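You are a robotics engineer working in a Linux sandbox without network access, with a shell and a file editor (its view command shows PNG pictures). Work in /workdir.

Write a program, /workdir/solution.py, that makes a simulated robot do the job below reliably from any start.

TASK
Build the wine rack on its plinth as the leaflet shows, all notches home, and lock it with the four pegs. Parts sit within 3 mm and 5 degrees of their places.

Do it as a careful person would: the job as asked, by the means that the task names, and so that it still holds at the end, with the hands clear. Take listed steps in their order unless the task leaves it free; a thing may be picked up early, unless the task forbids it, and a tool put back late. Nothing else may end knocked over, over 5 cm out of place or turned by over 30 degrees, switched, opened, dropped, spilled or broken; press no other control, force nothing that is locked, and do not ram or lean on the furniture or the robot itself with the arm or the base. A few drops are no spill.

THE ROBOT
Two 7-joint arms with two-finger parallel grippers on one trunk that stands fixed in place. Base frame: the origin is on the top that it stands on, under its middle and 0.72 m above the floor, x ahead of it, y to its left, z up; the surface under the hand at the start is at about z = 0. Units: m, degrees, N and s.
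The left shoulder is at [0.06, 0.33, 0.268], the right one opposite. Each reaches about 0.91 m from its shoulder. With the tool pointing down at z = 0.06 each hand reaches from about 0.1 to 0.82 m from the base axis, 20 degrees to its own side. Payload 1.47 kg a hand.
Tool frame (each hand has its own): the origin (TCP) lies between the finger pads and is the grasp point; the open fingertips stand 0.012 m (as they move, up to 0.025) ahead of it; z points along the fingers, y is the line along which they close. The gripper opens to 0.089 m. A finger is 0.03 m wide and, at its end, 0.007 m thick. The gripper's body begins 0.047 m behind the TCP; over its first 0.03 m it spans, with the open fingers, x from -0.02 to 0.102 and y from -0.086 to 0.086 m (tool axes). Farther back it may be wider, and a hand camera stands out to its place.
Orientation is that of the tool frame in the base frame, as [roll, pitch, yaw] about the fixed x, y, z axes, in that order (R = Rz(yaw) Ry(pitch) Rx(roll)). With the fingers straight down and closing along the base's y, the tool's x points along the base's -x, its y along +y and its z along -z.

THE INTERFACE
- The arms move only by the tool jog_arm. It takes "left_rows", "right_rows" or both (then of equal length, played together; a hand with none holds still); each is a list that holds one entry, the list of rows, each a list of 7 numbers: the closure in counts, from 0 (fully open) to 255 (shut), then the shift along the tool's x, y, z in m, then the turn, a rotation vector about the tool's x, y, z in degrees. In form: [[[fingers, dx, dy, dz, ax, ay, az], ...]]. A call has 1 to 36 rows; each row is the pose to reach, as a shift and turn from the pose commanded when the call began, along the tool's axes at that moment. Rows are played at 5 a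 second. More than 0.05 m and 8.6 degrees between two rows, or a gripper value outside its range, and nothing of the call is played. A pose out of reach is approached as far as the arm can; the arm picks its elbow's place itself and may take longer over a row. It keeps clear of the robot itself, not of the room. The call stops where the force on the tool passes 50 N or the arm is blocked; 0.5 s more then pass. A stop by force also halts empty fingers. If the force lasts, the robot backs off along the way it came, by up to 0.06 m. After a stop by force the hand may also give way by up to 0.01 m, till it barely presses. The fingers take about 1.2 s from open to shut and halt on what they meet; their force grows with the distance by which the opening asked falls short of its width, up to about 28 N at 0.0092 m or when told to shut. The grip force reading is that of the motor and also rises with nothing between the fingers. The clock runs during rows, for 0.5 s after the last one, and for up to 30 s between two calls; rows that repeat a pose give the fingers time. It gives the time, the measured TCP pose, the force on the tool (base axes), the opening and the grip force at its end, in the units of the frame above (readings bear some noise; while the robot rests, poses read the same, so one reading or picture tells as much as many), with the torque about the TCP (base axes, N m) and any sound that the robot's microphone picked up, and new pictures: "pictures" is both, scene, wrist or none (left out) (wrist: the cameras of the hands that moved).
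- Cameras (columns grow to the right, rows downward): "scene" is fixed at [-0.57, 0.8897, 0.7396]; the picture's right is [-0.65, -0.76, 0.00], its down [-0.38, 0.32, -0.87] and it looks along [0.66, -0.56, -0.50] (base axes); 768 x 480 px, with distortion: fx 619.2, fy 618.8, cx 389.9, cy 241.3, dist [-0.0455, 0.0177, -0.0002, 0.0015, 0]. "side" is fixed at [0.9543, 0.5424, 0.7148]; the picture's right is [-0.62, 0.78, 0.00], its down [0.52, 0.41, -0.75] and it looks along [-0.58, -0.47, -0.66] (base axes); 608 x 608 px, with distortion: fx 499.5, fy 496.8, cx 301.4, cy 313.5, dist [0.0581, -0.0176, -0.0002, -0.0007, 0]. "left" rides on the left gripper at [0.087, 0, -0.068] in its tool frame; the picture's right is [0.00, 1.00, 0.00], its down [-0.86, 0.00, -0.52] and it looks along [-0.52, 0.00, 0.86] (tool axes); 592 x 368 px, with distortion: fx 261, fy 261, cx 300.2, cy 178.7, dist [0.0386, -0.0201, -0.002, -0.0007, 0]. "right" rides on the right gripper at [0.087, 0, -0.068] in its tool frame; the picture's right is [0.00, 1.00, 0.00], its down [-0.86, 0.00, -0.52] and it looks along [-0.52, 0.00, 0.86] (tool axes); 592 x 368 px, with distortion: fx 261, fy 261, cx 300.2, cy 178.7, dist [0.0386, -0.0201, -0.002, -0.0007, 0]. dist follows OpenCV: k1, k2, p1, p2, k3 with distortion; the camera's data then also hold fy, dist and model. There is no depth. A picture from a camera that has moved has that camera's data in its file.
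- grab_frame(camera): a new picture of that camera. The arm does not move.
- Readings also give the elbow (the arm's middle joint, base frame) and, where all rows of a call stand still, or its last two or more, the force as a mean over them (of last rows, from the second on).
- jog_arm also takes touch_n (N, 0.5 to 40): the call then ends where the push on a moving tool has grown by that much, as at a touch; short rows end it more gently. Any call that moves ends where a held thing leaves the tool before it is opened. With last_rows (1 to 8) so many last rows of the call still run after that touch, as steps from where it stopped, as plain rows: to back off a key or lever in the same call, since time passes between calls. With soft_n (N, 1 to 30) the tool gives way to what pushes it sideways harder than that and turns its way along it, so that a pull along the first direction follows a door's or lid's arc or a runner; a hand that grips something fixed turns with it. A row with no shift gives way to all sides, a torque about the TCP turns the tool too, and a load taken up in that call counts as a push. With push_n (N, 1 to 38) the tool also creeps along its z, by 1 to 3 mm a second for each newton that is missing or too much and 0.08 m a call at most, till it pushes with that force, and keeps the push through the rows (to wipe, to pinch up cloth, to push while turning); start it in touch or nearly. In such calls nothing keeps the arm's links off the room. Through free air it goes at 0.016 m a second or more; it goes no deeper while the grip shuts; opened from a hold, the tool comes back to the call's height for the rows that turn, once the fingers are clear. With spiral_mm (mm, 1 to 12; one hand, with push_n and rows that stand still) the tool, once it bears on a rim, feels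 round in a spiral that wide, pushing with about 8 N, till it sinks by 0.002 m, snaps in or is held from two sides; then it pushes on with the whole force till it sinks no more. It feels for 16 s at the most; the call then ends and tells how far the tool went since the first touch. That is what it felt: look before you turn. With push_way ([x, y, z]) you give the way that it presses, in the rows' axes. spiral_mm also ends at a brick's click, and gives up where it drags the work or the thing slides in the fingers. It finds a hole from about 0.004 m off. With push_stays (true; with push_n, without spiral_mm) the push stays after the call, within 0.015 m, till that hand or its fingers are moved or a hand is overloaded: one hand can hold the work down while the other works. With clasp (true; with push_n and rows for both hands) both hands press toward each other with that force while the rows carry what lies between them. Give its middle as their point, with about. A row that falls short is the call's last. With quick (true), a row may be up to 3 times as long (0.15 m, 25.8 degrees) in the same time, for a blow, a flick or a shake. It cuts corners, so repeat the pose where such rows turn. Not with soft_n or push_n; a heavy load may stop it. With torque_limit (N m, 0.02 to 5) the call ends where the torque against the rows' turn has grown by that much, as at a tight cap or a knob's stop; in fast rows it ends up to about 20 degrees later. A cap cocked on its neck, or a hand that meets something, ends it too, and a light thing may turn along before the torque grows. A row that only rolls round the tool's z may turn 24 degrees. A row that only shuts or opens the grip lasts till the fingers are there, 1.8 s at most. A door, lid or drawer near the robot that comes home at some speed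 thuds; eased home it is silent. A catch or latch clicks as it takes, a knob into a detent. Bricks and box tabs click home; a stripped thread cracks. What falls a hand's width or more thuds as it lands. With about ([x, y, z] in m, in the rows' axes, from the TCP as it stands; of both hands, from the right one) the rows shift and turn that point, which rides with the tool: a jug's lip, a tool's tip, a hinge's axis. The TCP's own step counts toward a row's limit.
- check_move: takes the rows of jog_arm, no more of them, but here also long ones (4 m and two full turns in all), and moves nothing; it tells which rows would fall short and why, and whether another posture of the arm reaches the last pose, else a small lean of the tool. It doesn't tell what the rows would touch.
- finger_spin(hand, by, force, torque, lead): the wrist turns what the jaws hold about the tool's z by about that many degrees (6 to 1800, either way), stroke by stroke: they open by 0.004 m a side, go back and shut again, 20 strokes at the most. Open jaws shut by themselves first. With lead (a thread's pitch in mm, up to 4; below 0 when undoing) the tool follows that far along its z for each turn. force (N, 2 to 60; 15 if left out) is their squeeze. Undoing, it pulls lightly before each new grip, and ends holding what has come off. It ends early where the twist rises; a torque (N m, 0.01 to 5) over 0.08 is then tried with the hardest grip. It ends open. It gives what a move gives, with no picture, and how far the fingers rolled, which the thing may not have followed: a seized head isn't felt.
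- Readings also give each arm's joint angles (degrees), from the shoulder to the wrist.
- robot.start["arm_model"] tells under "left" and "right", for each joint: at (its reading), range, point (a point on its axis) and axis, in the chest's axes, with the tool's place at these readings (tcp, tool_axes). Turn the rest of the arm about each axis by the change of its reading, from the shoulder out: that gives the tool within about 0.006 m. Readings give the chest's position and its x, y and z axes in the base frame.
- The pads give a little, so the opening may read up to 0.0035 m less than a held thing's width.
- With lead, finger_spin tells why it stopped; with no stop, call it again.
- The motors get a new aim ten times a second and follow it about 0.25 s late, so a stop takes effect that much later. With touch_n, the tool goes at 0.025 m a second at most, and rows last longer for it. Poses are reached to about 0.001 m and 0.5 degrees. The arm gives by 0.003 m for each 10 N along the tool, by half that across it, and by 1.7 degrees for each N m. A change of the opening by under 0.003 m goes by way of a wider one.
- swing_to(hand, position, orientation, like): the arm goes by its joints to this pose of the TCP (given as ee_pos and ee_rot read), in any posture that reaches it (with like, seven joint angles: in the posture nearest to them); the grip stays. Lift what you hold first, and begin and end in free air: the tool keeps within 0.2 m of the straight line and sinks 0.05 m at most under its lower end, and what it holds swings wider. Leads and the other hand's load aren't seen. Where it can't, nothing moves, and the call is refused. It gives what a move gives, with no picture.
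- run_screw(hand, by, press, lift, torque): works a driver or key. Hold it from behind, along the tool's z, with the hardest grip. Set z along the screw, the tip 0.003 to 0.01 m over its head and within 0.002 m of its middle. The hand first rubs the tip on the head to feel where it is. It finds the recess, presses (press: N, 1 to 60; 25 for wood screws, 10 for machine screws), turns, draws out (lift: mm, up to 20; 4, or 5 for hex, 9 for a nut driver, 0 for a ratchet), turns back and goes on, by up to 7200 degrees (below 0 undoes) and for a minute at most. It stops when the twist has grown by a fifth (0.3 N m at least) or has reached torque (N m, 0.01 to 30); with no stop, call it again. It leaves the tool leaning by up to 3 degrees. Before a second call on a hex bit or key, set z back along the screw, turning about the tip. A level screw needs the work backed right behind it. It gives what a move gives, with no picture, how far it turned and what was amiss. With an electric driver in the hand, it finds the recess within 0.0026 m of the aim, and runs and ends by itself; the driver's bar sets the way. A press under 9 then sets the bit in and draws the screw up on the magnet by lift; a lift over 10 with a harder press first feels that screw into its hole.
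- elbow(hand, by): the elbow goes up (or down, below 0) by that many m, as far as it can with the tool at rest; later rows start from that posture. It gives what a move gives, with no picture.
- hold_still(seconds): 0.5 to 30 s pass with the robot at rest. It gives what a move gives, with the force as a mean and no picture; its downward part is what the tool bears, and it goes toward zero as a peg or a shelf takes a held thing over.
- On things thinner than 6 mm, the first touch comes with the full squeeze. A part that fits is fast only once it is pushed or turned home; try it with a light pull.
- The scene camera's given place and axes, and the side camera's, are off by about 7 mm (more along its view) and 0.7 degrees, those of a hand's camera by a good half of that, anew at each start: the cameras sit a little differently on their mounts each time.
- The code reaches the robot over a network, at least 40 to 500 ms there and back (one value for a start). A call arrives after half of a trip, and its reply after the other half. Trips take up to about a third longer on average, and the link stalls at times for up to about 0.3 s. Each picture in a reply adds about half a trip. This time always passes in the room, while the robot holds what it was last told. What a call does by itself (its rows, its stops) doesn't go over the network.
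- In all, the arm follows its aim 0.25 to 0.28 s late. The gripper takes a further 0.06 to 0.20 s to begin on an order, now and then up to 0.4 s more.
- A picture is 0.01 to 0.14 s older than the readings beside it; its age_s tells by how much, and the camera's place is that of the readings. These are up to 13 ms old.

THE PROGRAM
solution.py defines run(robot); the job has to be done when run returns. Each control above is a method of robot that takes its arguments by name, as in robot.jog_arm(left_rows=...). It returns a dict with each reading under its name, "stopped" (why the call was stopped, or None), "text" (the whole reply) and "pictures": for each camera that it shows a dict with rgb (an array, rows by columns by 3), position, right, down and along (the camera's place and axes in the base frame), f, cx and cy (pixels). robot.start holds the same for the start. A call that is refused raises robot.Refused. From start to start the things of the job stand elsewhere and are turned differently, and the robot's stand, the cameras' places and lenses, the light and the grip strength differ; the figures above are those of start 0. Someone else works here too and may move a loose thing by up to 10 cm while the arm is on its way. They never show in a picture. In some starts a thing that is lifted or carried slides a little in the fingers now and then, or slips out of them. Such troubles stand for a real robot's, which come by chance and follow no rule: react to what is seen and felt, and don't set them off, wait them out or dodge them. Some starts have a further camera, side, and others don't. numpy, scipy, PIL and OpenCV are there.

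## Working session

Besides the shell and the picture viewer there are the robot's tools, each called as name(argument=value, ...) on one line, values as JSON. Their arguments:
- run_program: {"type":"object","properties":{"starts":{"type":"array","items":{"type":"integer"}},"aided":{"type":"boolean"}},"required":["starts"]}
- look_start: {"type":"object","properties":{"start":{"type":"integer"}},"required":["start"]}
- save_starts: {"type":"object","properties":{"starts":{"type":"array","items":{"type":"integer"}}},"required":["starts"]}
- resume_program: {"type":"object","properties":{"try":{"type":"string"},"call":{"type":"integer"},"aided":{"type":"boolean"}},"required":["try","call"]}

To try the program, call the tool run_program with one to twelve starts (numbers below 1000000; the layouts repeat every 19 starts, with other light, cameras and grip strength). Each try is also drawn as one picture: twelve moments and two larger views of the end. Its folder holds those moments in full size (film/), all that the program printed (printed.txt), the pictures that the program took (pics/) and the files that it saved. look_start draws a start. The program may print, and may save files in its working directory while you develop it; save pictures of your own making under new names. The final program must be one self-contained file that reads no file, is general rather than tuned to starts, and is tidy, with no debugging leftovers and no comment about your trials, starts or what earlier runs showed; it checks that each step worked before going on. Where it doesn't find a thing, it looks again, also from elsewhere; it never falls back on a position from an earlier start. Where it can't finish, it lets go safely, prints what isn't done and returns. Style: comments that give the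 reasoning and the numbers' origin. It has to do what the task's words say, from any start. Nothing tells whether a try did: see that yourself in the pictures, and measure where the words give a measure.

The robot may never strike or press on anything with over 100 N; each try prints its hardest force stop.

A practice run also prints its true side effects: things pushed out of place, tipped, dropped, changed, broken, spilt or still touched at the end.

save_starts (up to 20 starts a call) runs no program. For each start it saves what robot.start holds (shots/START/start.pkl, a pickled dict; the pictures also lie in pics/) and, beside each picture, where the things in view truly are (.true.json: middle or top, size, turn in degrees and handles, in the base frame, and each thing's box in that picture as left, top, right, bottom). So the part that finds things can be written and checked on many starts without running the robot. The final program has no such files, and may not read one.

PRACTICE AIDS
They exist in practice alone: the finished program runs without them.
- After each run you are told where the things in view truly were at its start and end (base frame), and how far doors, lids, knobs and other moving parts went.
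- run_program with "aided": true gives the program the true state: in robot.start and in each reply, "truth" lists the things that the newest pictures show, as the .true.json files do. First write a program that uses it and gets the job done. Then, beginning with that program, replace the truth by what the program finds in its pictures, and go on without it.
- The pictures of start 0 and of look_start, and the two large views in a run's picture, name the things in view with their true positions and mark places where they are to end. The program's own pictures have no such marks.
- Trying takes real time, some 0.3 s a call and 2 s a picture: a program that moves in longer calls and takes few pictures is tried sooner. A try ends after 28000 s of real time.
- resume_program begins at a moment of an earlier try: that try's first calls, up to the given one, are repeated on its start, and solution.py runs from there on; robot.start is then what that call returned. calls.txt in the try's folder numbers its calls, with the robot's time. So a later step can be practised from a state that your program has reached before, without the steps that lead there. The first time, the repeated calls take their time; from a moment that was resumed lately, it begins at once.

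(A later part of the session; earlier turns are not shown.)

```bash
cd /workdir; cat src/50_sight.py
```

```text
# ---------------------------------------------------------------- pictures

# Each material as a chain of (log R/G, log G/B, log G), from lit to shaded, less the same three for the table top.
# Taken against the table, they hold for any colour cast and exposure.
COLOURS = {
    "table": [(-0.04, -0.01, 0.4), (0, 0, 0), (0.01, 0.01, -0.45), (0.02, 0.05, -0.9), (0.03, 0.08, -1.4)],
    "yellow": [(-0.09, 0.14, 0.65), (-0.03, 0.22, 0.42), (0.07, 0.26, 0.2), (0.12, 0.30, -0.2), (0.15, 0.37, -0.5),
               (0.20, 0.45, -0.9), (0.26, 0.50, -1.4)],
    "red": [(0.30, 0.06, 0.05), (0.42, 0.16, -0.35), (0.52, 0.26, -0.9), (0.58, 0.34, -1.3), (0.67, 0.25, -1.9),
            (0.72, 0.12, -2.4)],
    "brown": [(0.09, -0.05, -0.55), (0.17, 0.02, -0.85), (0.25, 0.12, -1.2), (0.32, 0.22, -1.6), (0.30, 0.12, -2.3)],
    "grey": [(-0.22, -0.24, -0.3), (-0.20, -0.22, -0.8), (-0.15, -0.17, -1.3), (-0.06, -0.08, -2.0)],
    "white": [(-0.20, -0.22, 0.75), (-0.14, -0.14, 0.45), (-0.12, -0.10, 0.0)],
    "green": [(-0.46, -0.04, 0.1), (-0.50, 0.10, -0.6), (-0.45, 0.10, -1.3), (-0.19, 0.15, -0.9), (-0.19, 0.15, -0.4)],
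}
TONE_LOW, TONE_STEP, TONE_COUNT = np.array([-0.7, -0.45, -2.8]), np.array([0.025, 0.025, 0.15]), (64, 48, 26)


def colour_tables():
    """For each material, how likely each cell of the tone space is to show it."""
    spread = np.array([0.035, 0.04, 0.22])
    cells = (np.indices(TONE_COUNT).reshape(3, -1).T * TONE_STEP + TONE_LOW) / spread
    far = []
    for chain in COLOURS.values():
        chain, least = np.array(chain) / spread, np.inf
        for a, b in zip(chain, chain[1:]):
            along = np.clip((cells - a) @ (b - a) / ((b - a) @ (b - a)), 0, 1)
            least = np.minimum(least, np.linalg.norm(cells - a - along[:, None] * (b - a), axis=1))
        far.append(least)
    likely = np.exp(-1.5 * np.array(far))
    return dict(zip(COLOURS, (likely / (likely.sum(0) + math.exp(-9))).astype(np.float32)))


COLOUR_TABLES = colour_tables()
# Brightness and two differences of hue. These count double at an edge, since shadows make none.
OPPOSED = np.array([(1 / 3, 1 / 3, 1 / 3), (0.82, -0.82, 0), (0.47, 0.47, -0.94)], np.float32).T


def tones(rgb):
    r, g, b = np.moveaxis(np.log(rgb.astype(np.float32) + 6), -1, 0)  # 6 counts tame the grain in the dark
    return np.stack([r - g, g - b, g], -1)


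def sample(image, pixels):
    """The image's values at pixel positions of any array shape."""
    flat_pixels = pixels.reshape(-1, 2).astype(np.float32)
    padded = np.zeros((-(-len(flat_pixels) // 512) * 512 or 512, 2), np.float32)
    padded[:len(flat_pixels)] = flat_pixels
    values = cv2.remap(image, padded.reshape(-1, 512, 2), None, cv2.INTER_LINEAR)
    return values.reshape(len(padded), -1)[:len(flat_pixels)].reshape(pixels.shape[:-1] + image.shape[2:])


def box_corners(boxes):
    return np.stack([boxes[:, (0, 1, 2), pick] for pick in itertools.product((0, 1), repeat=3)], 1)


class Camera:
    """What is learnt about a hand's camera: its given place on the hand, how far it is off that, the table's tone."""

    def __init__(self):
        self.given, self.error, self.known, self.table = [], np.eye(4), False, None

    @property
    def mount(self):
        """The tool's reading is noisier than the camera's, so their relation is averaged over all pictures."""
        first = self.given[0]
        return first @ twist(np.mean([untwist(inverse(first) @ t) for t in self.given], 0))

    def learn_table(self, views):
        """The table's tone is the commonest one near that of pale wood under warm light."""
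        found = np.vstack([tones(view.smooth[:230:4, ::4] / 256).reshape(-1, 3) for view in views])
        found = found[found[:, 2] > 3.9]
        centre = np.array([0.23, 0.29])
        for window in (0.14, 0.11, 0.08, 0.06, 0.05, 0.04, 0.04):
            near = np.linalg.norm(found[:, :2] - centre, axis=1) < window
            if near.sum() > 50:
                centre = np.median(found[near, :2], axis=0)
                self.table = np.median(found[near], axis=0)
        if self.table is None:
            raise Trouble("no table top in the pictures")


class View:
    """A picture from a hand's camera, with how far it sees past the robot's own parts (`free`, in steps of DEPTH)."""

    DEPTH = 0.004

    def __init__(self, picture, camera, tool, gap, balls):
        self.camera = camera
        self.given = pose(picture["position"], np.array([picture[k] for k in ("right", "down", "along")]).T)
        camera.given.append(inverse(tool) @ self.given)
        self.tool = self.given @ inverse(camera.mount)
        self.focal = np.array([picture["f"], picture.get("fy", picture["f"])])
        self.centre, self.dist = np.array([picture["cx"], picture["cy"]]), picture.get("dist", [0] * 5)
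        self.smooth = cv2.GaussianBlur(picture["rgb"].astype(np.uint16) * 256, (0, 0), 0.7)
        self._cells = None
        self.free = np.full(self.smooth.shape[:2], 255, np.uint8)
        pixels, depth = self.project(balls[:, :3])
        for i in np.argsort(balls[:, 3] - depth):
            if depth[i] > balls[i, 3] and pixels[i, 0] > -1e4:  # toward the picture's edge a ball shows as an ellipse
                stretch = np.linalg.norm(balls[i, :3] - self.eye) / depth[i]
                radius = (balls[i, 3] + 0.004) * self.focal[0] / depth[i] * stretch ** 0.7
                front = np.clip((depth[i] - balls[i, 3] - 0.01) / self.DEPTH, 0, 254)
                cv2.circle(self.free, tuple(int(v) for v in pixels[i]), int(radius), int(front), -1)
        self.blot_boxes(self.free, self.tool, finger_boxes(gap), 0.0015 if camera.known else 0.006)
        self.free[:2] = self.free[-2:] = self.free[:, :2] = self.free[:, -2:] = 0

    @property
    def clear(self):
        return self.free // 255

    def shows(self, pixels, depth):
        """Whether the robot leaves the sight free at some pixels, up to a depth."""
        column, row = np.moveaxis(pixels + 0.5, -1, 0).astype(np.int32)
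        free = self.free.take(np.ravel_multi_index((row, column), self.free.shape, "clip"))
        return free > np.clip(depth / self.DEPTH, 0, 254)

    @property
    def pose(self):
        return self.given @ self.camera.error

    @property
    def eye(self):
        return self.pose[:3, 3]

    def project(self, points, where=None):
        """Pixels and depths of points (in the frame of `where`, if given); behind the camera, far off the picture."""
        local = apply(inverse(self.pose) if where is None else inverse(self.pose) @ where, points)
        depth = local[..., 2]
        x, y = local[..., 0] / np.maximum(depth, 1e-3), local[..., 1] / np.maximum(depth, 1e-3)
        k1, k2, p1, p2, k3 = self.dist
        r2 = np.minimum(x * x + y * y, 2.2)  # the lens model holds no farther than the picture's corners
        bend = 1 + r2 * (k1 + r2 * (k2 + r2 * k3))
        pixels = np.stack([x * bend + 2 * p1 * x * y + p2 * (r2 + 2 * x * x),
                           y * bend + p1 * (r2 + 2 * y * y) + 2 * p2 * x * y], -1) * self.focal + self.centre
        pixels[depth < 0.01] = -1e5
        return pixels, depth

    def blot_boxes(self, mask, where, boxes, margin, above=-np.inf):
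        """Clears the mask where boxes show, or only what of them is above a height."""
        corners = apply(where, box_corners(boxes + (-margin, margin)))
        pixels, depth = self.project(np.maximum(corners[corners[..., 2].max(1) > above], (-np.inf, -np.inf, above)))
        for corners, front in zip(pixels, depth > 0.01):
            if front.sum() > 2:
                cv2.fillConvexPoly(mask, cv2.convexHull(np.clip(corners[front], -5000, 5000).round().astype(np.int32)), 0)

    def mask_without(self, bodies, margin, above=-np.inf):
        mask = self.clear
        for body in bodies:
            self.blot_boxes(mask, body.pose, body.shape.boxes, margin, above)
        return mask

    def colour(self, name, pixels=None):
        """How likely the given pixels, or all, are to show a material."""
        if self._cells is None:
            cells = np.round((tones(self.smooth / 256) - self.camera.table - TONE_LOW) / TONE_STEP).astype(np.int32)
            self._cells = np.ravel_multi_index(np.moveaxis(cells, -1, 0), TONE_COUNT, mode="clip").astype(np.int32)
        if pixels is None:
            return COLOUR_TABLES[name].take(self._cells)
        column, row = np.moveaxis(pixels + 0.5, -1, 0).astype(np.int32)
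        return COLOUR_TABLES[name].take(self._cells.take(row * self._cells.shape[1] + column, mode="clip"))

    def lit(self, name):
        """The same, weighted toward the bright top faces, which alone lie at one height in all pictures."""
        top = {"yellow": 0.35, "red": -0.3, "brown": -0.7}.get(name)
        if top is None:
            return self.colour(name)
        green = self.smooth[..., 1].astype(np.float32) / 256 + 6
        return self.colour(name) * np.minimum(green / math.exp(self.camera.table[2] + top), 1.1)


# ---------------------------------------------------------------- fitting shapes to the edges in pictures

def crosses(eye, points, boxes):
    """Whether the line from an eye to each point (n, 3) goes through each box (m, 3, 2), as (m, n).

    Eye and points may also be given once for each box."""
    enter, leave = 0.0, 1.0
    for axis in range(3):
        start = np.reshape(eye[..., axis], (-1, 1))
        scale = 1 / (points[..., axis] - start + 1e-12)
        a, b = (boxes[:, axis, :1] - start) * scale, (boxes[:, axis, 1:] - start) * scale
        enter, leave = np.maximum(enter, np.minimum(a, b)), np.minimum(leave, np.maximum(a, b))
    return enter < leave


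def in_sight(view, body, points, bodies):
    """Which points on a body the view shows: inside its mask and behind nothing."""
    seen = view.shows(*view.project(points, body.pose))
    if seen.any():
        blockers = [body] + [b for b in bodies if b is not body]
        poses = np.array([b.pose for b in blockers])
        ends = apply(body.pose, points[seen])
        line = np.vstack([view.eye, ends + 0.002 * unit(view.eye - ends)])  # stops short of the body's own skin
        local = (line - poses[:, None, :3, 3]) @ poses[:, :3, :3]
        near = crosses(local[:, 0], local[:, 1:], np.array([b.shape.bounds for b in blockers]))
        hidden = np.zeros(len(ends), bool)
        for i in np.flatnonzero(near.any(1)):
            boxes = blockers[i].shape.boxes + np.array([0.0004, -0.0004]) * (i == 0)
            hidden[near[i]] |= crosses(local[i, 0], local[i, 1:][near[i]], boxes).any(0)
        seen[seen] = ~hidden
    return seen


class Outline:
    """The edges of one body that one view should show, and what the picture shows across them."""

    def __init__(self, view, body, bodies, leader=None):
        self.view, self.body, self.leader = view, body, leader or body
        eye = apply(inverse(body.pose), view.eye)
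        marks = body.shape.marks_from(eye)
        facing = (unit(eye - marks[:, :3])[:, None] * marks[:, 6:].reshape(-1, 2, 3)).sum(2)
        keep = ~((facing > 0) & (facing < 0.12)).any(1)  # the two edges of a face seen that flat blur into one
        keep[keep] = in_sight(view, body, marks[keep, :3], bodies)
        self.marks, facing = marks[keep], facing[keep]
        self.crease = (facing > 0).all(1)
        normals = self.marks[:, 6:].reshape(-1, 2, 3)
        rise = normals @ body.pose[2, :3]
        # The face that counts is the one in sight, or of two the upper one, which is the brighter.
        first = np.where(self.crease, rise[:, 0] >= rise[:, 1], facing[:, 0] > 0)[:, None]
        face, rest = np.where(first, normals[:, 0], normals[:, 1]), np.where(first, normals[:, 1], normals[:, 0])
        self.off_face = unit(rest - face * (rest * face).sum(1, keepdims=True))
        self.shaded = self.crease & (abs(rise[:, 0] - rise[:, 1]) > 0.6)

    def measure(self, reach):
        """Looks `reach` pixels to both sides of each mark and keeps the three best edges there."""
        view, where, points = self.view, self.body.pose, self.marks[:, :3]
        triples = np.array([points, points + 1e-4 * self.marks[:, 3:6], points + 1e-4 * self.off_face])
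        (pixels, ahead, outside), depth = view.project(triples, where)
        normal = unit((ahead - pixels)[:, ::-1] * (1, -1))
        normal *= np.where(((outside - pixels) * normal).sum(1) < 0, -1, 1)[:, None]
        steps = np.arange(-2 * reach - 4, 2 * reach + 5) / 2
        across = pixels[:, None] + steps[:, None] * normal[:, None]
        rgb = sample(view.smooth, across).astype(np.float32)
        slope = (rgb[:, 4:-2] - rgb[:, 2:-4]) / (rgb[..., 1].mean(1)[:, None, None] + 20 * 256) @ OPPOSED
        strength = np.sqrt(np.einsum("nsc,nsc->ns", slope, slope))
        left, middle, right = strength[:, :-2], strength[:, 1:-1], strength[:, 2:]
        offsets = steps[4:-4] + 0.25 * np.clip((right - left) / np.maximum(2 * middle - left - right, 1e-6), -1, 1)
        own, clear = view.colour(self.body.shape.colour, across), view.shows(across, depth[0, :, None])
        inner, outer = own[:, :-8], own[:, 8:]
        fitting = np.where(self.crease[:, None], np.minimum(inner, outer), inner * (1 - 0.5 * outer))
        weights = (middle >= left) & (middle > right) & clear[:, :-8] & clear[:, 8:]
        weights = weights * middle ** 2 / (middle ** 2 + 0.06 ** 2) * (0.15 + 0.85 * fitting)
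        weights *= np.where(self.shaded[:, None] & (slope[:, 1:-1, 0] > 0), 0.2, 1)
        best = np.argsort(-weights, axis=1)[:, :3]
        self.offsets, self.weights = np.take_along_axis(offsets, best, 1), np.take_along_axis(weights, best, 1)
        # How each mark moves along its normal with a twist of the body that leads it, and with one of the camera.
        relation, points = inverse(view.pose) @ self.leader.pose, apply(inverse(self.leader.pose) @ where, points)
        local = apply(relation, points)
        pull = np.c_[normal, -(normal * local[:, :2]).sum(1) / local[:, 2]] * view.focal[0] / local[:, 2:]
        on_body = pull @ relation[:3, :3]
        self.rows = np.c_[on_body, np.cross(points, on_body), -pull, -np.cross(local, pull)]

    def wanted(self, motion, blur):
        """How far each mark should move after a motion of body and camera, and how sure that is."""
        share = self.weights * np.exp(-0.5 * ((self.offsets - (self.rows @ motion)[:, None]) / blur) ** 2)
        total = share.sum(1)
        return (share * self.offsets).sum(1) / (total + 1e-9), total / (total + 0.15)


def play(along, across, up, roll, pitch, yaw):
    """How far a pose may be off, in mm and degrees about its own axes, as weights for a fit."""
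    return np.diag(1 / np.r_[np.array([along, across, up]) / 1000, np.radians([roll, pitch, yaw])] ** 2)


def about(weights, relation):
    """Weights that were meant in another frame, for a body that has the pose `relation` in that frame."""
    r = relation[:3, :3]
    change = np.block([[r, np.cross(np.eye(3), relation[:3, 3]) @ r], [0 * r, r]])
    return change.T @ weights @ change


# The share of a body's marks that found an edge, their number, and the share among those that fix its least sure axis.
Match = collections.namedtuple("Match", "share count weakest")


def fit(priors, views, bodies, reach=6, cameras=False):
    """Moves bodies, and with `cameras` the cameras' mounts too, till their edges lie on those in the views.

    `priors` gives each body a pose that it is drawn to and the weights of that pull. Marks take all edges within
    reach into account at first and then ever fewer. Returns a Match for each body."""
    free = list(priors) + list({view.camera: None for view in views})
    pulls = list(priors.values()) + [(np.eye(4), play(4, 4, 4, 0.4, 0.4, 0.4))] * (len(free) - len(priors))
    size = 6 * len(free) if cameras else 6 * len(priors)
    members = [(b, b) for b in priors] + [(b, b.base) for b in bodies if b.base in priors]
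    weights, outlines = block_diag(*[w for _, w in pulls]), []
    for stage, near in enumerate((reach, max(3, reach // 2), 3)):
        if stage < 2:
            outlines = [o for o in (Outline(v, b, bodies, leader) for b, leader in members for v in views) if len(o.marks) > 3]
        slots = [np.r_[np.arange(6) + 6 * free.index(o.leader), np.arange(6) + 6 * free.index(o.view.camera)] for o in outlines]
        for outline in outlines:
            outline.measure(near)
        now = [thing.pose if thing in priors else thing.error for thing in free]
        off = np.concatenate([untwist(inverse(t) @ home) for t, (home, _) in zip(now, pulls)])
        motion = np.zeros(6 * len(free))
        for blur in np.geomspace(0.6 * near if stage < 2 else 1.0, 0.8 if stage < 2 else 0.6, 7 if stage < 2 else 3):
            normal, target = weights.copy(), weights @ off
            for outline, slot in zip(outlines, slots):
                wanted, sure = outline.wanted(motion[slot], blur)
                weighted = outline.rows.T * sure / (1 + blur ** 2)
                normal[np.ix_(slot, slot)] += weighted @ outline.rows
                target[slot] += weighted @ wanted
            motion[:size] = np.linalg.solve(normal[:size, :size], target[:size])
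        for thing, step in zip(free, motion.reshape(-1, 6)):
            if thing in priors:
                thing.pose = thing.pose @ twist(step)
            else:
                thing.error = thing.error @ twist(step)
    found = {body: [np.zeros((0, 4))] for body in priors}
    for outline, slot in zip(outlines, slots):
        found[outline.leader].append(np.c_[outline.wanted(motion[slot], 0.7)[1], unit(outline.rows[:, :3]) ** 2])
    found = {body: np.vstack(marks) for body, marks in found.items()}
    return {body: Match(m[:, 0].sum() / max(len(m), 1), len(m), ((m[:, 0] @ m[:, 1:] + 0.5) / (m[:, 1:].sum(0) + 1)).min())
            for body, m in found.items()}
```

```bash
cd /workdir; cat src/55_find.py src/60_watch.py
```

```text
# ---------------------------------------------------------------- finding things from scratch

class Map:
    """Level slices through a box of the room, on which the pictures are laid and averaged.

    What really lies at a slice's height falls on the same place in all pictures; all else is smeared."""

    UNSEEN = 0.3

    def __init__(self, frame, half, cell):
        self.cell, self.shape = cell, tuple(8 * math.ceil(h / cell / 4) for h in half[::-1])
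        self.frame = frame @ shift(*((1 - np.array(self.shape[::-1])) * cell / 2))
        rows, columns = np.indices(np.array(self.shape) // 8 + 2) * 8 - 4.5
        self.coarse = np.stack([columns * cell, rows * cell, 0 * rows], -1)

    def slice(self, views, images, masks, z, unseen=UNSEEN):
        total, count = np.full(self.shape, 0.3 * unseen, np.float32), np.full(self.shape, 0.3, np.float32)
        for view, image, mask in zip(views, images, masks):
            pixels = view.project(self.coarse + z * Z, self.frame)[0].astype(np.float32)
            pixels = np.ascontiguousarray(cv2.resize(pixels, None, fx=8, fy=8)[8:-8, 8:-8])
            seen = cv2.remap(mask, pixels, None, cv2.INTER_NEAREST)
            total += seen * cv2.remap(image, pixels, None, cv2.INTER_LINEAR)
            count += seen
        return total / count

    def place(self, row, column, yaw=0.0):
        return self.frame @ flat(column * self.cell, row * self.cell, 0, yaw)


def rim_probes(shape, stance, cell):
    """Pairs of points just inside and outside a thing's rim as seen from above, at the height of its top there."""
    if shape is LEAFLET:  # its rim is that of the slanted board
        rim = [(s * 0.2115, h, s, 0) for s in (-1, 1) for h in np.linspace(0.02, 0.285, 10)]
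        rim += [(x, 0.1525 + s * 0.1525, 0, s) for s in (-1, 1) for x in np.linspace(-0.19, 0.19, 12)]
        points, outward = np.moveaxis(np.reshape(rim, (-1, 2, 2)) @ np.array([X, LEAFLET_UP]), 1, 0)
        return points - 0.012 * outward, points + 0.018 * outward
    corners = apply(stance, box_corners(shape.boxes))
    lows, highs = corners.min(1), corners.max(1)
    low, high = lows.min(0)[:2], highs.max(0)[:2]
    inner, outer = [], []
    for axis, side in itertools.product((0, 1), (-1, 1)):
        length = (high - low)[1 - axis]
        for along in np.linspace(-1, 1, round(math.sqrt(length / 0.0004))) * (length / 2 - 1.6 * cell):
            point, out = (low + high) / 2, side * np.eye(2)[axis]
            point[1 - axis] += along
            point += out * ((high - low) / 2 - 1.6 * cell)
            under = ((lows[:, :2] <= point) & (point <= highs[:, :2])).all(1)
            if under.any():
                inner.append((*point, highs[under, 2].max()))
                outer.append((*(point + out * 3.8 * cell), highs[under, 2].max()))
    return np.array(inner), np.array(outer)


def candidates(shape, views, frame, half, known, stance=np.eye(4), count=12):
    """The likeliest poses of a thing within a rectangle, best first, with their scores (1 would be perfect)."""
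    cell = {LEAFLET: 0.006, PLINTH: 0.005, **{holder: 0.004 for holder in HOLDERS}}.get(shape, 0.0025)
    inner, outer = rim_probes(shape, stance, cell)
    middle = apply(stance, shape.middle) * (1, 1, 0)
    probes = np.vstack([inner, outer]) - middle
    span = np.linalg.norm(probes[:, :2], axis=1).max()
    area = Map(frame, np.array(half) + span + 2 * cell, cell)
    raised = 0.003 * (shape in LAYERS)  # a part stands on the table or 6 mm higher, in a holder
    heights, level = np.unique(np.round((probes[:, 2] + raised) / (3 * cell)) * 3 * cell, return_inverse=True)
    images, masks = [v.lit(shape.colour) for v in views], [v.mask_without(known, 0.001) for v in views]
    volume = np.array([area.slice(views, images, masks, z) for z in heights])
    likely = volume[np.unique(level[:len(inner)])].max(0) > (0.25 if shape in HOLDERS else 0.35)
    border = math.ceil(span / cell) + 1
    rows, columns = np.array(np.nonzero(likely[border:-border, border:-border])) + border
    starts, values = rows * area.shape[1] + columns, volume.ravel()
    best, best_yaw = np.zeros(len(rows)), np.zeros(len(rows))
    for yaw in np.arange(0, 360 if shape is LEAFLET or stance[2, 2] < 0.5 else 180, math.degrees(2.4 * cell / span)):
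        steps = np.round(apply(turn(Z, yaw), probes)[:, :2] / cell).astype(int)
        steps = (level * area.shape[0] + steps[:, 1]) * area.shape[1] + steps[:, 0]
        hopeful = np.flatnonzero(values.take(starts[:, None] + steps[:len(inner):6]).mean(1) > 0.3)
        found = values.take(starts[hopeful, None] + steps)
        score = found[:, :len(inner)].mean(1) - found[:, len(inner):].mean(1)
        better = hopeful[score > best[hopeful]]
        best[better], best_yaw[better] = score[score > best[hopeful]], yaw
    out = []
    while len(out) < count and len(best) and best.max() > 0.15:
        i = best.argmax()
        where = area.place(rows[i], columns[i], best_yaw[i])
        out.append((shift(z=raised) @ where @ shift(*-middle) @ stance, best[i]))
        local = apply(turn(Z, -best_yaw[i]), np.c_[columns - columns[i], rows - rows[i], 0 * rows] * cell)
        best[(abs(local[:, :2]) < abs(probes[:, :2]).max(0)).all(1)] = 0
    return out


def find_bench(views):
    """The rectangle that holds the most table top and the least green or floor, turned so that green lies where
    the partition and the wall are."""
    area = Map(shift(0.45, 0, 0), (1.4, 1.4), 0.01)
    masks = [v.clear for v in views]
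    green = area.slice(views, [v.colour("green") for v in views], masks, 0, 0)
    top = area.slice(views, [sum(v.colour(c) for c in ("table", "yellow", "red")) for v in views], masks, 0, 0)
    size, best = area.shape[0], (0, None)
    for yaw in range(0, 180, 2):
        turned = cv2.getRotationMatrix2D(((size - 1) / 2,) * 2, yaw, 1)
        sums = cv2.blur(cv2.warpAffine(top - 3 * green, turned, (size, size)), (131, 79))  # half the floor is pale
        _, score, _, at = cv2.minMaxLoc(sums)
        if score > best[0]:
            column, row = cv2.invertAffineTransform(turned) @ (*at, 1)
            best = score, area.place(row, column, yaw)
    if best[0] < 0.25:
        return None
    beyond = np.array([(x, 0.44, 0) for x in np.linspace(-0.6, 0.6, 25)] + [(0.72, y, 0) for y in np.linspace(-0.35, 0.35, 15)])
    return max((best[1], best[1] @ turn(Z, 180)),
               key=lambda t: sample(green, apply(inverse(area.frame) @ t, beyond)[:, :2] / area.cell).mean())


def peg_candidates(views, frame, half, known):
    """Pegs may lie, lean or stand, so a head is sought first, as a yellow ball, and then the shaft's way from it."""
    area = Map(frame, np.array(half) + 0.02, 0.0025)
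    images, heights = [v.colour("yellow") for v in views], np.arange(0.009, 0.056, 0.007)
    # A yellow thing, or the leaflet's drawing of one, misleads from any height; others hide only what is lower.
    alike = [b for b in known if b.shape.colour == "yellow" or b.shape is LEAFLET]
    masks = [v.mask_without(alike, 0.002) & [v.mask_without(known, 0, z + 0.002) for z in heights] for v in views]
    radius = np.hypot(*np.mgrid[-7:8, -7:8]) * area.cell
    disc, ring = radius < 0.0075, (radius > 0.0125) & (radius < 0.0175)
    kernel = (disc / disc.sum() - ring / ring.sum()).astype(np.float32)
    heads = np.array([cv2.filter2D(area.slice(views, images, level, z, 0.1), -1, kernel)
                      for z, level in zip(heights, zip(*masks))])
    score = heads.max(0)
    peaks = np.argwhere((score > 0.25) & (score == cv2.dilate(score, np.ones((9, 9)))))
    ways = np.array([(math.cos(a) * math.cos(b), math.sin(a) * math.cos(b), math.sin(b))
                     for b in np.radians(np.arange(-88, 30, 8)) for a in np.arange(0, 6.28, 0.12 / math.cos(b))])
    out = []
    for row, column in sorted(peaks, key=lambda at: -score[tuple(at)])[:16]:
        head = apply(area.place(row, column), heights[heads[:, row, column].argmax()] * Z)
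        if any(body.distance(head[None])[0] < 0.002 for body in known):
            continue
        shafts = head + ways[:, None] * np.linspace(0.014, 0.042, 8)[:, None]
        total, count, level = 0.0, 0.6, abs(shafts[..., 2:] - heights).argmin(-1)
        for view, image, mask in zip(views, images, masks):
            pixels, (middle, depth) = view.project(shafts)[0], view.project(head[None])
            seen = mask.take(np.ravel_multi_index((level, *np.moveaxis(pixels + 0.5, -1, 0)[::-1].astype(int)), mask.shape, "clip"))
            seen = seen * (np.linalg.norm(pixels - middle, axis=-1) > 0.011 * view.focal[0] / depth)
            total, count = total + seen * sample(image, pixels), count + seen
        merit = (total / count).mean(1) - 20 * np.maximum(-0.002 - shafts[:, -1, 2], 0)  # no tip under the table
        for body in known:
            if body.distance(head[None])[0] < 0.045:
                inside = body.distance(shafts).min(1) < -0.003
                standing = (ways[:, 2] < -0.99) * (body.shape is BLOCK)  # in a hole of the block, with its shaft unseen
                merit = np.where(inside, 0.6 * standing, merit)
        way = ways[merit.argmax()]
        across = unit(np.cross(Z, way))
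        where = pose(head + 0.0065 * way, np.c_[across, np.cross(-way, across), -way])
        out.append((where, min(merit.max(), score[row, column])))
    return sorted(out, key=lambda item: -item[1])


# ---------------------------------------------------------------- looking about

FLAT = play(15, 15, 0.2, 0.1, 0.1, 5)  # a thing that lies flat on the table
PROPPED = play(10, 10, 3, 1.5, 2.5, 4)  # a part, which may rest on a holder with one end
ANYHOW = play(5, 5, 5, 15, 15, 1)
KIT = {LEAFLET: 1, PLINTH: 1, PANEL: 4, RAIL: 6, RUNNER: 2, BAR: 2, BLOCK: 1, **dict.fromkeys(HOLDERS, 1), PEG: 4}


def freedom(shape):
    return ANYHOW if shape is PEG else PROPPED if shape in LAYERS else FLAT


class Watcher(Mover):
    """Takes pictures with the hands' cameras and keeps the list of bodies true to them."""

    def __init__(self, robot):
        super().__init__(robot)
        self.cameras = {h: Camera() for h in HANDS}
        self.views = []  # those taken since a thing was last moved
        self.bench = None

    def all(self, shape):
        return [body for body in self.bodies if body.shape is shape]

    @property
    def plinth(self):
        return self.all(PLINTH)[0]

    def look(self, hand):
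        picture = self.robot.grab_frame(camera=hand)["pictures"][hand]
        behind_wrist = (self.arm_balls[hand][1] < 4).sum()
        centres, radii, _ = self.balls(other(hand), self.joints(other(hand)))
        balls = np.vstack([self.fixed[hand], np.c_[centres[0], radii], self.balls_now(hand)[:behind_wrist]])
        view = View(picture, self.cameras[hand], self.tool(hand), self.gap(hand), balls)
        self.views.append(view)
        for holder, load in self.held.items():
            if load:
                load[0].pose = (view.tool if holder == hand else self.tool(holder)) @ load[1]
        return view

    def visible(self):
        return [body for body in self.bodies if body.shape in KIT]

    def viewpoints(self, hand, points, sights, skip):
        """Postures with a free sight on some points, whose middle then lies 10 degrees over the picture's, clear of
        the fingers. A sight is the heading and the tilt of the view, a turn of the picture, and a distance."""
        mount, middle = self.cameras[hand].mount, np.mean(points, 0)
        lean = math.degrees(math.asin(-mount[0, 2])) - 10
        for heading, tilt, roll, distance in sights:
            slant = turn(Z, heading) @ turn(Y, -tilt) @ turn(Z, roll)
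            tool = slant @ DOWN @ turn(Y, lean)
            eye = middle + distance * slant[:3, 2]
            tool[:3, 3] = eye - tool[:3, :3] @ mount[:3, 3]
            q = self.arms[hand].posture(tool)
            if q is None or abs(q[4]) > 100 or self.clearance(hand, q, load=self.held[hand])[0] < 0.025:
                continue
            lines = np.linspace(eye, points, 16)[:-2].reshape(-1, 3)
            gaps = [body.distance(lines).min() for body in self.bodies if body.shape.colour and body not in skip]
            if min(*gaps, between_balls(lines[None], np.zeros(len(lines)), self.fixed[hand])[0]) > 0.008:
                yield q, eye

    def look_at(self, point, distance, roll=0, tilts=(0, 20, 35, 50), hands=None, skip=()):
        """A view of a point from about that far, by the nearer hand if it can; None if there is no way."""
        for hand in hands or sorted(HANDS, key=lambda h: np.linalg.norm(point - self.arms[h].shoulder)):
            outward = math.degrees(math.atan2(*(point - self.arms[hand].shoulder)[1::-1]))
            sights = [(outward + bearing, tilt, roll + more - bearing, distance) for tilt in tilts
                      for bearing in ((0, 50, -50, 100, -100) if tilt else (0,)) for more in (0, 40, -40, 80, -80, 180)]
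            for q, eye in itertools.islice(self.viewpoints(hand, point[None], sights, skip), 3):
                with contextlib.suppress(Trouble):
                    self.go(hand, q, sight=np.c_[np.linspace(eye, point, 5)[:4], np.linspace(0.05, 0.4 * distance, 4)])
                    return self.look(hand)
        return None

    def stand_by(self, hand, points, normal, postures):
        """Has the other hand watch some points along a normal while this one goes through some postures.

        A hand's own camera looks along what it holds and can't tell a slide from a tilt; from the side, both show.
        Returns whether there was a place to watch from."""
        watcher, heading = other(hand), math.degrees(math.atan2(normal[1], normal[0]))
        centres, radii, on_arm = self.balls(hand, postures, load=self.held[hand])
        swept = np.c_[centres.reshape(-1, 3), np.tile(radii, len(centres))]
        arm = np.c_[centres[0], radii][:on_arm]
        options = sorted(itertools.product((0, 22, -22, 40, -40, 55, -55), (62, 50, 74, 38), (0, 90, -90, 180), (0.27, 0.35, 0.46, 0.6)),
                         key=lambda o: (o[0] / 35) ** 2 + ((o[1] - 62) / 22) ** 2 + abs(o[2]) / 400 + o[3] / 0.1)
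        sights = [(heading + side + o[0], *o[1:]) for o in options for side in (0, 180)]
        tries = 0
        for q, eye in self.viewpoints(watcher, points, sights, [self.held[hand][0]] + [b for b in self.bodies if b.base]):
            lines = np.linspace(eye, points, 12).reshape(1, -1, 3)
            if between_balls(*self.balls(watcher, q)[:2], swept)[0] > 0.04 and between_balls(lines, np.zeros(lines.shape[1]), arm)[0] > 0.01:
                with contextlib.suppress(Trouble):
                    self.go(watcher, q, yields=False)
                    return True
                tries += 1
                if tries > 3:
                    break
        return False

    # ---- the first survey

    def find_room(self):
        """Finds the bench, and with it the wall. Till then the hands only rise and turn where they are."""
        for hand in HANDS:
            self.slide(hand, max(0.42 - self.tool(hand)[2, 3], 0.01) * Z, gap=OPEN, pace=0.04)
        for lean in (0, -25):  # the second round looks farther out
            for hand in HANDS:
                centre, arm = self.tool(hand)[:3, 3], self.arms[hand]
                postures = [arm.posture(flat(*centre, yaw) @ DOWN @ turn(Y, lean), self.joints(hand)) for yaw in (180, 90, -90, 0)]
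                postures = sorted((q for q in postures if q is not None), key=lambda q: q[6] * -np.sign(self.joints(hand)[6]))
                for q in postures:
                    if self.clearance(hand, self.steps(self.joints(hand), q), idle=True).min() > 0.01:
                        self._swing(hand, self.joints(hand), q)
                        self.look(hand)
            for camera in self.cameras.values():
                camera.learn_table([view for view in self.views if view.camera is camera] or self.views)
            where = find_bench(self.views)
            if where is not None:
                self.bench = Body(BENCH, where)
                fit({self.bench: (where, FLAT)}, self.views, [], 12)
                self.bodies.append(self.bench)
                return
        raise Trouble("the bench was not found")

    def scan(self, number):
        """Pictures of the whole bench from about 0.42 m; each round takes them from other places and sides."""
        step = (0, 0.08, -0.08)[number % 3]
        spots = [apply(self.bench.pose, (x + step, y * (-1) ** i + step / 2, 0))
                 for i, x in enumerate((-0.46, -0.16, 0.14, 0.44)) for y in (-0.19, 0.13)]
        for i, spot in enumerate(spots):
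            self.look_at(spot, 0.44, (60, -60, 150)[(i + number) % (3 if number else 2)])

    def adopt(self, shape, views, frame, half, stances=(np.eye(4),)):
        """Adds the things of a kind that are still missing, as far as the views show them within a rectangle."""
        known = [b for b in self.lying_about() if shape is PEG or b.shape not in HOLDERS]
        if shape is PEG:
            found = peg_candidates(views, frame, half, known)
        else:
            found = [c for stance in stances for c in candidates(shape, views, frame, half, known, stance, KIT[shape] + 2)]
        if shape is HOLDERS[2] and self.all(PANEL):  # the panels hide most of their holder, so it is sought under them
            middle = np.mean([panel.middle for panel in self.all(PANEL)], 0)
            found.append((flat(*middle[:2], 0, yaw_of(self.all(PANEL)[0].pose) + 90), 0.3))
        # Real things score 0.45 or more and 0.6 of their marks find an edge; holders are dark and mostly covered.
        least_score, least_share = (0.2, 0.35) if shape in HOLDERS + (LEAFLET,) else (0.35, 0.58 if shape is PEG else 0.45)
        for where, score in sorted(found, key=lambda c: -c[1]):
            if len(self.all(shape)) >= KIT[shape] or score < least_score:
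                break
            body = Body(shape, where)
            if self.overlaps(body):
                continue
            first = shape is PLINTH and not any(camera.known for camera in self.cameras.values())
            share, count, _ = fit({body: (where, freedom(shape))}, views, known, 5 if shape in LAYERS else 9, first)[body]
            self.note("found", body, score, share, count)
            if share > least_share and count >= 30 and not self.overlaps(body):
                self.bodies.append(body)

    def note(self, *what):
        pass

    def overlaps(self, body):
        """Whether the core of a body lies inside one that it could be mistaken for."""
        core = apply(body.pose, body.shape.balls[:, :3] if body.shape in LAYERS + (PEG,) else body.shape.boxes.mean(2))
        return any(b.distance(core).min() < (0 if b.shape is PEG else -0.002) for b in self.lying_about()
                   if b is not body and (b.shape.colour == "grey") == (body.shape.colour == "grey"))

    def lying_about(self):
        """The things on the bench that are in neither hand."""
        return [b for b in self.bodies if b.shape in KIT and not any(h and h[0] is b for h in self.held.values())]

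    def settle(self, views):
        """Fits all things and both cameras' mounts together."""
        seen = [b for b in self.bodies if b.shape.colour]
        priors = {b: (flat(*b.pose[:2, 3], 0, yaw_of(b.pose)) if freedom(b.shape) is FLAT else b.pose, freedom(b.shape)) for b in seen}
        return fit(priors, views, seen, 5, cameras=True)

    def survey(self):
        """Finds every thing of the job. Till then the arms keep above the tallest there could be."""
        unseen = Body(Shape("unseen", None, [], [(0.215, 2, -2, 2, -1, 0.275), (-2, 2, -2, 2, -1, 0.12)]), np.eye(4))
        self.bodies.append(unseen)
        self.find_room()
        for number in range(3):
            self.scan(number)
            for shape, count in KIT.items():
                if len(self.all(shape)) < count:
                    self.adopt(shape, self.views, self.bench.pose, (0.65, 0.39))
                    if shape in (PLINTH, BLOCK) and self.all(PLINTH):
                        self.settle(self.views)
            missing = [shape.name for shape, count in KIT.items() if len(self.all(shape)) < count and shape.colour != "grey"]
            if not missing:
                break
        if not self.all(LEAFLET) or not self.all(PLINTH):
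            raise Trouble("not found: " + ", ".join(missing))
        self.bodies.remove(unseen)
        # The mounts' turn and shift can only be told apart with near pictures too, taken from opposite sides.
        for hand in HANDS:
            ends = [apply(self.plinth.pose, (s * 0.12, 0, PLINTH_TOP)) for s in (-1, 1)]
            end = min(ends, key=lambda point: np.linalg.norm(point - self.arms[hand].shoulder))
            for roll, tilts in ((80, (0, 20, 35, 50)), (-100, (0, 20, 35, 50)), (180, (35, 50))):
                self.look_at(end, 0.21, roll, tilts, [hand])
        self.settle(self.views)
        for camera in self.cameras.values():
            camera.known = True
```

```bash
cd /workdir; cat src/70_plan.py
```

```text
# ---------------------------------------------------------------- how to take a thing and where to put it

# `before` and `after` are the tool's pose in the thing's frame before and after the fingers have shut: a thing that
# is gripped askew turns into line with the pads. `gap` is the opening to come with.
Grip = collections.namedtuple("Grip", "cost before after gap")
Pick = collections.namedtuple("Pick", "hand body grip approach back lift rise")
Put = collections.namedtuple("Put", "target postures gap")

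PAD = 0.015  # half a finger's width
# How high over a part's lower side the fingertips stay: over the table, and for a runner over its 7 mm groove.
TIP_HEIGHT = {RAIL: 0.005, RUNNER: 0.010, BAR: 0.007, PANEL: 0.073}


def sind(degrees):
    return math.sin(math.radians(degrees))


def cosd(degrees):
    return math.cos(math.radians(degrees))


@functools.lru_cache(None)
def board_grips(shape, raised):
    """Grips from above on a standing part, the best first.

    Pitch, along the part, lengthens the reach for nothing. Roll does so too, but tips the part toward the hand,
    for which there is little room between the lugs of a holder (`raised`)."""
    places = {0: 0, 0.0445: 1.5, 0.0891: 3, 0.125: 7} if shape is RAIL else {0: 0, 0.016: 0.7, 0.032: 2, 0.048: 6}
    rolls = (0,) if shape is PANEL else (0, 6, 12) if raised else (0, 10, 18, 26, 34)
    grips = []
    for x, roll, pitch, flip, gap in itertools.product(
            {s * x for x in places for s in (-1, 1)}, {s * r for r in rolls for s in (-1, 1)},
            (0, 12, 24, 36, 48, -12, -24, -36), (0, 180), (0.030, 0.023, 0.019)):
        top = shape.boxes[abs(shape.boxes[:, 0].mean(1) - x) <= np.ptp(shape.boxes[:, 0], axis=1) / 2, 2, 1].max()
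        opening = gap + 0.02 * abs(sind(roll))
        tips = max(TIP_HEIGHT[shape], top - 0.033, 0.003 + (opening / 2 + 0.007) * abs(sind(roll))) + PAD * abs(sind(pitch))
        if top - tips < 0.011:
            continue
        pivot = flat(x, 0, (top + tips) / 2, flip)
        hold = shift(z=(tips - top) / 2) @ DOWN @ turn(Y, pitch) @ shift(z=-tip_ahead(THICK))
        cost = places[abs(x)] + (abs(pitch) / 18) ** 1.5 + (pitch < 0) + abs(roll) / 3 + ((0.030 - gap) / 0.006) ** 2
        grips.append(Grip(cost + 0.15 / (top - tips) * 0.2, pivot @ turn(X, roll) @ hold, pivot @ hold, opening))
    return sorted(grips, key=lambda grip: grip.cost)


def peg_grips(peg):
    """Grips across a peg's head, the best first.

    The lowest corner of the pads goes up to 6.5 mm below the head's middle, which is 8.5 mm over the table, and the
    head into the middle of the pads' width at that height. For the sake of reach or room the pads may close askew,
    on the head's two rims. That is firm enough to carry the peg to a better place."""
    axis, head = peg.pose[:3, 2], apply(peg.pose, 0.006 * Z)
    lying, heading, to_peg = axis[2] < 0.6, math.degrees(math.atan2(axis[1], axis[0])), inverse(peg.pose)
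    grips = []
    for yaw, roll in itertools.product(range(0, 360, 12), (0, 7, -7, 13, -13) if lying else (0, 12, -12, 24, -24)):
        frame = flat(*head, heading + yaw) @ turn(X, roll) @ DOWN
        skew = abs(math.degrees(math.asin(frame[:3, 1] @ axis)))
        if skew > (50 if lying else 6):
            continue
        for pitch, gap in itertools.product((0, 12, 24, 36, 48, -12, -24), (0.034, 0.027)):
            deepest = min(0.0065, 0.007 - lying * (gap / 2 + 0.007) * abs(sind(roll)))
            for depth in (deepest, deepest - 0.0025):
                if depth > 0.002:
                    inward = min(depth / math.tan(2 * math.radians(max(abs(pitch), 1))), PAD)
                    side = np.sign(pitch)
                    tool = frame @ shift(-side * inward, 0, depth) @ turn(Y, pitch) @ shift(side * PAD, 0, -tip_ahead(0.018))
                    cost = (abs(pitch) / 15) ** 1.5 + abs(roll) / 7 + (skew > 6) * (9 + skew / 6) + 2 * (gap < 0.03)
                    grips.append(Grip(cost + 0.02 / depth - 3, to_peg @ tool, to_peg @ tool, gap))
    return sorted(grips, key=lambda grip: grip.cost)


def firm(shape, hold):
    """Whether a hold (the tool's pose in the thing's frame) will do for building in, and not just for carrying."""
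    if shape is PEG:
        return abs(hold[2, 1]) < sind(8)
    return abs(hold[0, 3]) < 0.11  # from farther out, the arm's half degree moves a rail's far notch by over 2 mm


# `slot` is a part's pose in the plinth's frame. It first meets its seat `entry` above that and is let go at `release`.
Place = collections.namedtuple("Place", "number layer shape slot entry release")


def rack_places():
    """All places in the leaflet's order. Each joint takes up the depth of two notches."""
    places, z = [], GROOVE_FLOOR
    for layer, shape in enumerate(LAYERS):
        slots = [flat(0, s * SIDE_SPAN, z, 0) if shape is RAIL else flat(s * RAIL_SPAN, 0, z, 90) for s in (-1, 1)]
        places += [(layer, shape, slot, 2 * NOTCH_DEPTH if layer else PLINTH_TOP - z, 0.0) for slot in slots]
        z += shape.high[2] - 2 * NOTCH_DEPTH
    # A peg is let go 16 mm short of home, when it is through the bar and the pads are still clear of that.
    places += [(len(LAYERS), PEG, slot @ shift(s * SIDE_SPAN, 0, BAR.high[2]), PEG_SHAFT, 0.016) for slot in slots for s in (-1, 1)]
    return [Place(number, *place) for number, place in enumerate(places)]


PLACES = rack_places()
HOVER = 0.028  # over the first touch: the room kept on the way, and a little more


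def stance(shape):
    """How a thing rests on the table: a part stands, a peg lies on the rim of its head and on its tip."""
    return shift(z=0.0089) @ turn(Y, 82.5) if shape is PEG else np.eye(4)


class Planner(Watcher):
    """Finds grips and postures for taking a thing and putting it somewhere."""

    def __init__(self, robot):
        super().__init__(robot)
        self.caught = {}  # parts that held on when lifted, and where along them

    def snug(self, hand, tools, gap, near=None, skip=()):
        """Postures for tool poses close to things, or None if the arm doesn't reach or the hand doesn't fit.

        All balls are grown by about a quarter, which leaves 1 mm at the pads and 14 mm at the arm."""
        balls, arm = hand_balls(gap), self.arms[hand]
        wrists = apply_all(tools, -arm.length * Z[None])[:, 0]
        if np.linalg.norm(wrists - arm.shoulder, axis=1).max() > 0.72:  # 0.645 of arm and 0.076 of the wrist's crank
            return None
        centres, radii = apply_all(tools, balls[:, :3]), balls[:, 3] * 1.27
        if self.gaps(centres, radii, skip).min() < 0 or between_balls(centres, radii, self.fixed[hand]).min() < 0:
            return None
        for first in sorted(arm.postures(tools[0]), key=lambda q: abs(q[4]) if near is None else abs(q - near).sum())[:2]:
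            postures = self.line_postures(hand, tools, first)
            if postures is None or any(h == hand and abs(postures - q).max(1).min() < 12 for h, q in self.shunned):
                continue
            if self.clearance(hand, postures, gap, skip=skip, grow=1.27).min() >= 0:
                return postures
        return None

    def plan_pick(self, hand, body, grip):
        """Comes in along the fingers, and lifts till the thing is clear of its neighbours."""
        at, load = body.pose @ grip.before, (body, inverse(grip.after))
        if self.snug(hand, [at], grip.gap) is None:
            return None
        for back in (0.075, 0.11, 0.15):
            approach = self.snug(hand, [at @ shift(z=-d) for d in np.linspace(0, back, round(back / 0.018) + 1)], grip.gap)
            if approach is None:
                return None
            if self.clearance(hand, approach[-1], grip.gap)[0] > 0.02:
                break
        else:
            return None
        outline = apply(body.pose, body.shape.balls[:, :3])
        tops = [apply(b.pose, box_corners(b.shape.boxes))[..., 2].max() for b in self.bodies
                if b is not body and b.base is None and b.shape in KIT and b.shape is not LEAFLET and b.distance(outline).min() < 0.05]
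        height = max([0.02] + tops) + 0.035 - outline[:, 2].min()
        around = [body] + [b for b in self.all(BLOCK) if body.shape is PEG]  # a peg may stand in a hole of the block
        inward = unit((self.arms[hand].shoulder - at[:3, 3]) * (1, 1, 0))
        for rise in (height * Z, height * Z + 0.02 * inward, height * Z - 0.02 * inward, 0.6 * height * Z,
                     0.01 * Z - back * at[:3, 2]):
            tools = [shift(*(rise * share)) @ at for share in np.linspace(0, 1, 6)]
            lift = self.snug(hand, tools[1:], THICK, approach[0], [body])
            if lift is None:
                continue
            carried = self.gaps(apply_all([t @ load[1] for t in tools[1:]], body.shape.balls[:, :3]), body.shape.balls[:, 3], around)
            if carried.min() > -0.003 and self.clearance(hand, lift[-1], THICK, load)[0] > 0.015:
                return Pick(hand, body, grip, approach[::-1], back, lift, rise)
        return None

    def plan_put(self, hand, load, target, above, near=None):
        """Comes straight down from `above`, opens and leaves along the fingers."""
        body, in_hand = load
        at, width = target @ inverse(in_hand), 2 * PEG_RADIUS if body.shape is PEG else THICK
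        down = self.snug(hand, [shift(z=z) @ at for z in (0, above / 2, above)], width, near, [body])
        if down is None or self.clearance(hand, down[-1], width, load)[0] < 0.008:
            return None
        for gap in (width + 0.016, width + 0.008):
            away = self.snug(hand, [at @ shift(z=-d) for d in (0, 0.03, 0.06)], gap, down[0], [body])
            if away is not None:
                return Put(target, np.vstack([down[::-1], away]), gap)
        return None

    def best_put(self, hand, load, targets, above):
        """Of several places, or turns of one, the one with the least contorted arm."""
        options = [(self.arms[hand].posture(shift(z=above) @ target @ inverse(load[1])), target) for target in targets]
        options = sorted((option for option in options if option[0] is not None), key=lambda option: strain(option[0]))
        return next(filter(None, (self.plan_put(hand, load, target, above) for _, target in options)), None)

    def picks(self, bodies):
        """All ways to take one of some things, the best grips first."""
        options = []
        for body in bodies:
            grips = peg_grips(body) if body.shape is PEG else board_grips(body.shape, body.pose[2, 3] > 0.0045)
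            if body in self.caught:  # pulled from anywhere else, it would only tilt and jam harder
                grips = [g._replace(cost=g.cost + 5 + 200 * abs(g.after[0, 3] - self.caught[body])) for g in grips]
            options += [(hand, body, grip) for hand in HANDS for grip in grips]
        return sorted(options, key=lambda option: option[2].cost)

    def plan_move(self, bodies, targets, above):
        """The easiest pick of one of the things with which one of the targets can be reached, or None."""
        puts, found, worst = {}, [], np.inf
        for hand, body, grip in self.picks([body for body in bodies if body not in self.caught]):
            if grip.cost > worst or len(found) > 7:
                break
            key = hand, grip.after.round(4).tobytes()
            pick = puts.get(key, True) and firm(body.shape, grip.after) and self.plan_pick(hand, body, grip)
            if pick and key not in puts:
                puts[key] = self.best_put(hand, (body, inverse(grip.after)), targets, above)
            if pick and puts[key]:
                found.append((grip.cost + strain(pick.approach[-1]) + strain(puts[key].postures[0]), pick))
                worst = min(worst, found[-1][0] - 0.5)
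        return min(found, key=lambda item: item[0])[1] if found else None

    def spots(self, body, near):
        """Free places on the table for a thing to wait, the handiest first. Each is a list of its turns there."""
        grid = apply(self.bench.pose, [(x, y, 0) for x in np.arange(-0.6, 0.61, 0.04) for y in np.arange(-0.32, 0.33, 0.04)])
        reach = np.array([np.linalg.norm((grid - arm.shoulder)[:, :2], axis=1) for arm in self.arms.values()])
        awkward = np.maximum(abs(reach - 0.46) - 0.14, 0)  # from 0.32 to 0.60 m a hand can take any turn
        merit = awkward.min(0) + 0.3 * awkward.max(0) + 0.05 * np.linalg.norm(grid - near, axis=1)
        from_rack = self.plinth.distance(grid + 0.01 * Z)
        merit += np.maximum(0.16 - from_rack, 0)  # the finished rack is as tall as the hand and wrist are long
        balls = body.shape.balls
        taken = []
        for point in grid[np.argsort(merit)]:
            if all(np.linalg.norm(point - other_point) > 0.06 for other_point in taken):
                turns = [flat(*point[:2], 0, yaw) @ stance(body.shape) for yaw in range(0, 360, 30)]
                centres = apply_all(turns, balls[:, :3])
                free = self.gaps(centres, balls[:, 3], (body, self.bench)) > 0.03
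                free &= between_balls(centres, balls[:, 3], self.fixed["left"]) > 0.06
                free &= (abs(apply(inverse(self.bench.pose), centres)[..., :2]) < (0.61, 0.35)).all((1, 2))
                if free.any():
                    taken.append(point)
                    yield [where for where, ok in zip(turns, free) if ok]

    def plan_wait(self, body, holds, useful):
        """One of some holds (hand, pose in it) and a put on the table at a pose that passes the test `useful`."""
        for turns in itertools.islice(self.spots(body, body.middle), 25):
            tests = 0
            for where in turns:
                for hand, in_hand in holds:
                    put = self.plan_put(hand, (body, in_hand), laid(body.shape, where, in_hand), 0.06)
                    if put and strain(put.postures[0]) < 2.5:
                        if useful(where):
                            return hand, in_hand, put
                        tests += 1
                        break
                if tests > 2:
                    break
        return None


def laid(shape, where, in_hand):
    """The pose in which a thing is let go to rest at `where`: 2 mm higher, or as much as keeps the pads off the table.

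    A peg may be rolled at will, so the hand is made as upright as can be."""
    if shape is not PEG:
        return shift(z=0.002) @ where
    down, fingers = -where[2, :3], in_hand[2, :3]  # both in the peg's axes
    target = where @ turn(Z, math.degrees(math.atan2(down[1], down[0]) - math.atan2(fingers[1], fingers[0])))
    lowest = apply(target @ inverse(in_hand), box_corners(finger_boxes(0.034)[:2]))[..., 2].min()
    return shift(z=np.clip(0.003 - lowest, 0.002, 0.015)) @ target


def strain(q):
    """How awkward a posture is: elbow stretched or folded, forearm rolled, wrist straight, last joint near its end."""
    return max(45 - q[3], q[3] - 150, 0) / 10 + abs(q[4]) / 90 + max(35 - abs(q[5]), 0) / 15 + max(abs(q[6]) - 140, 0) / 20
```

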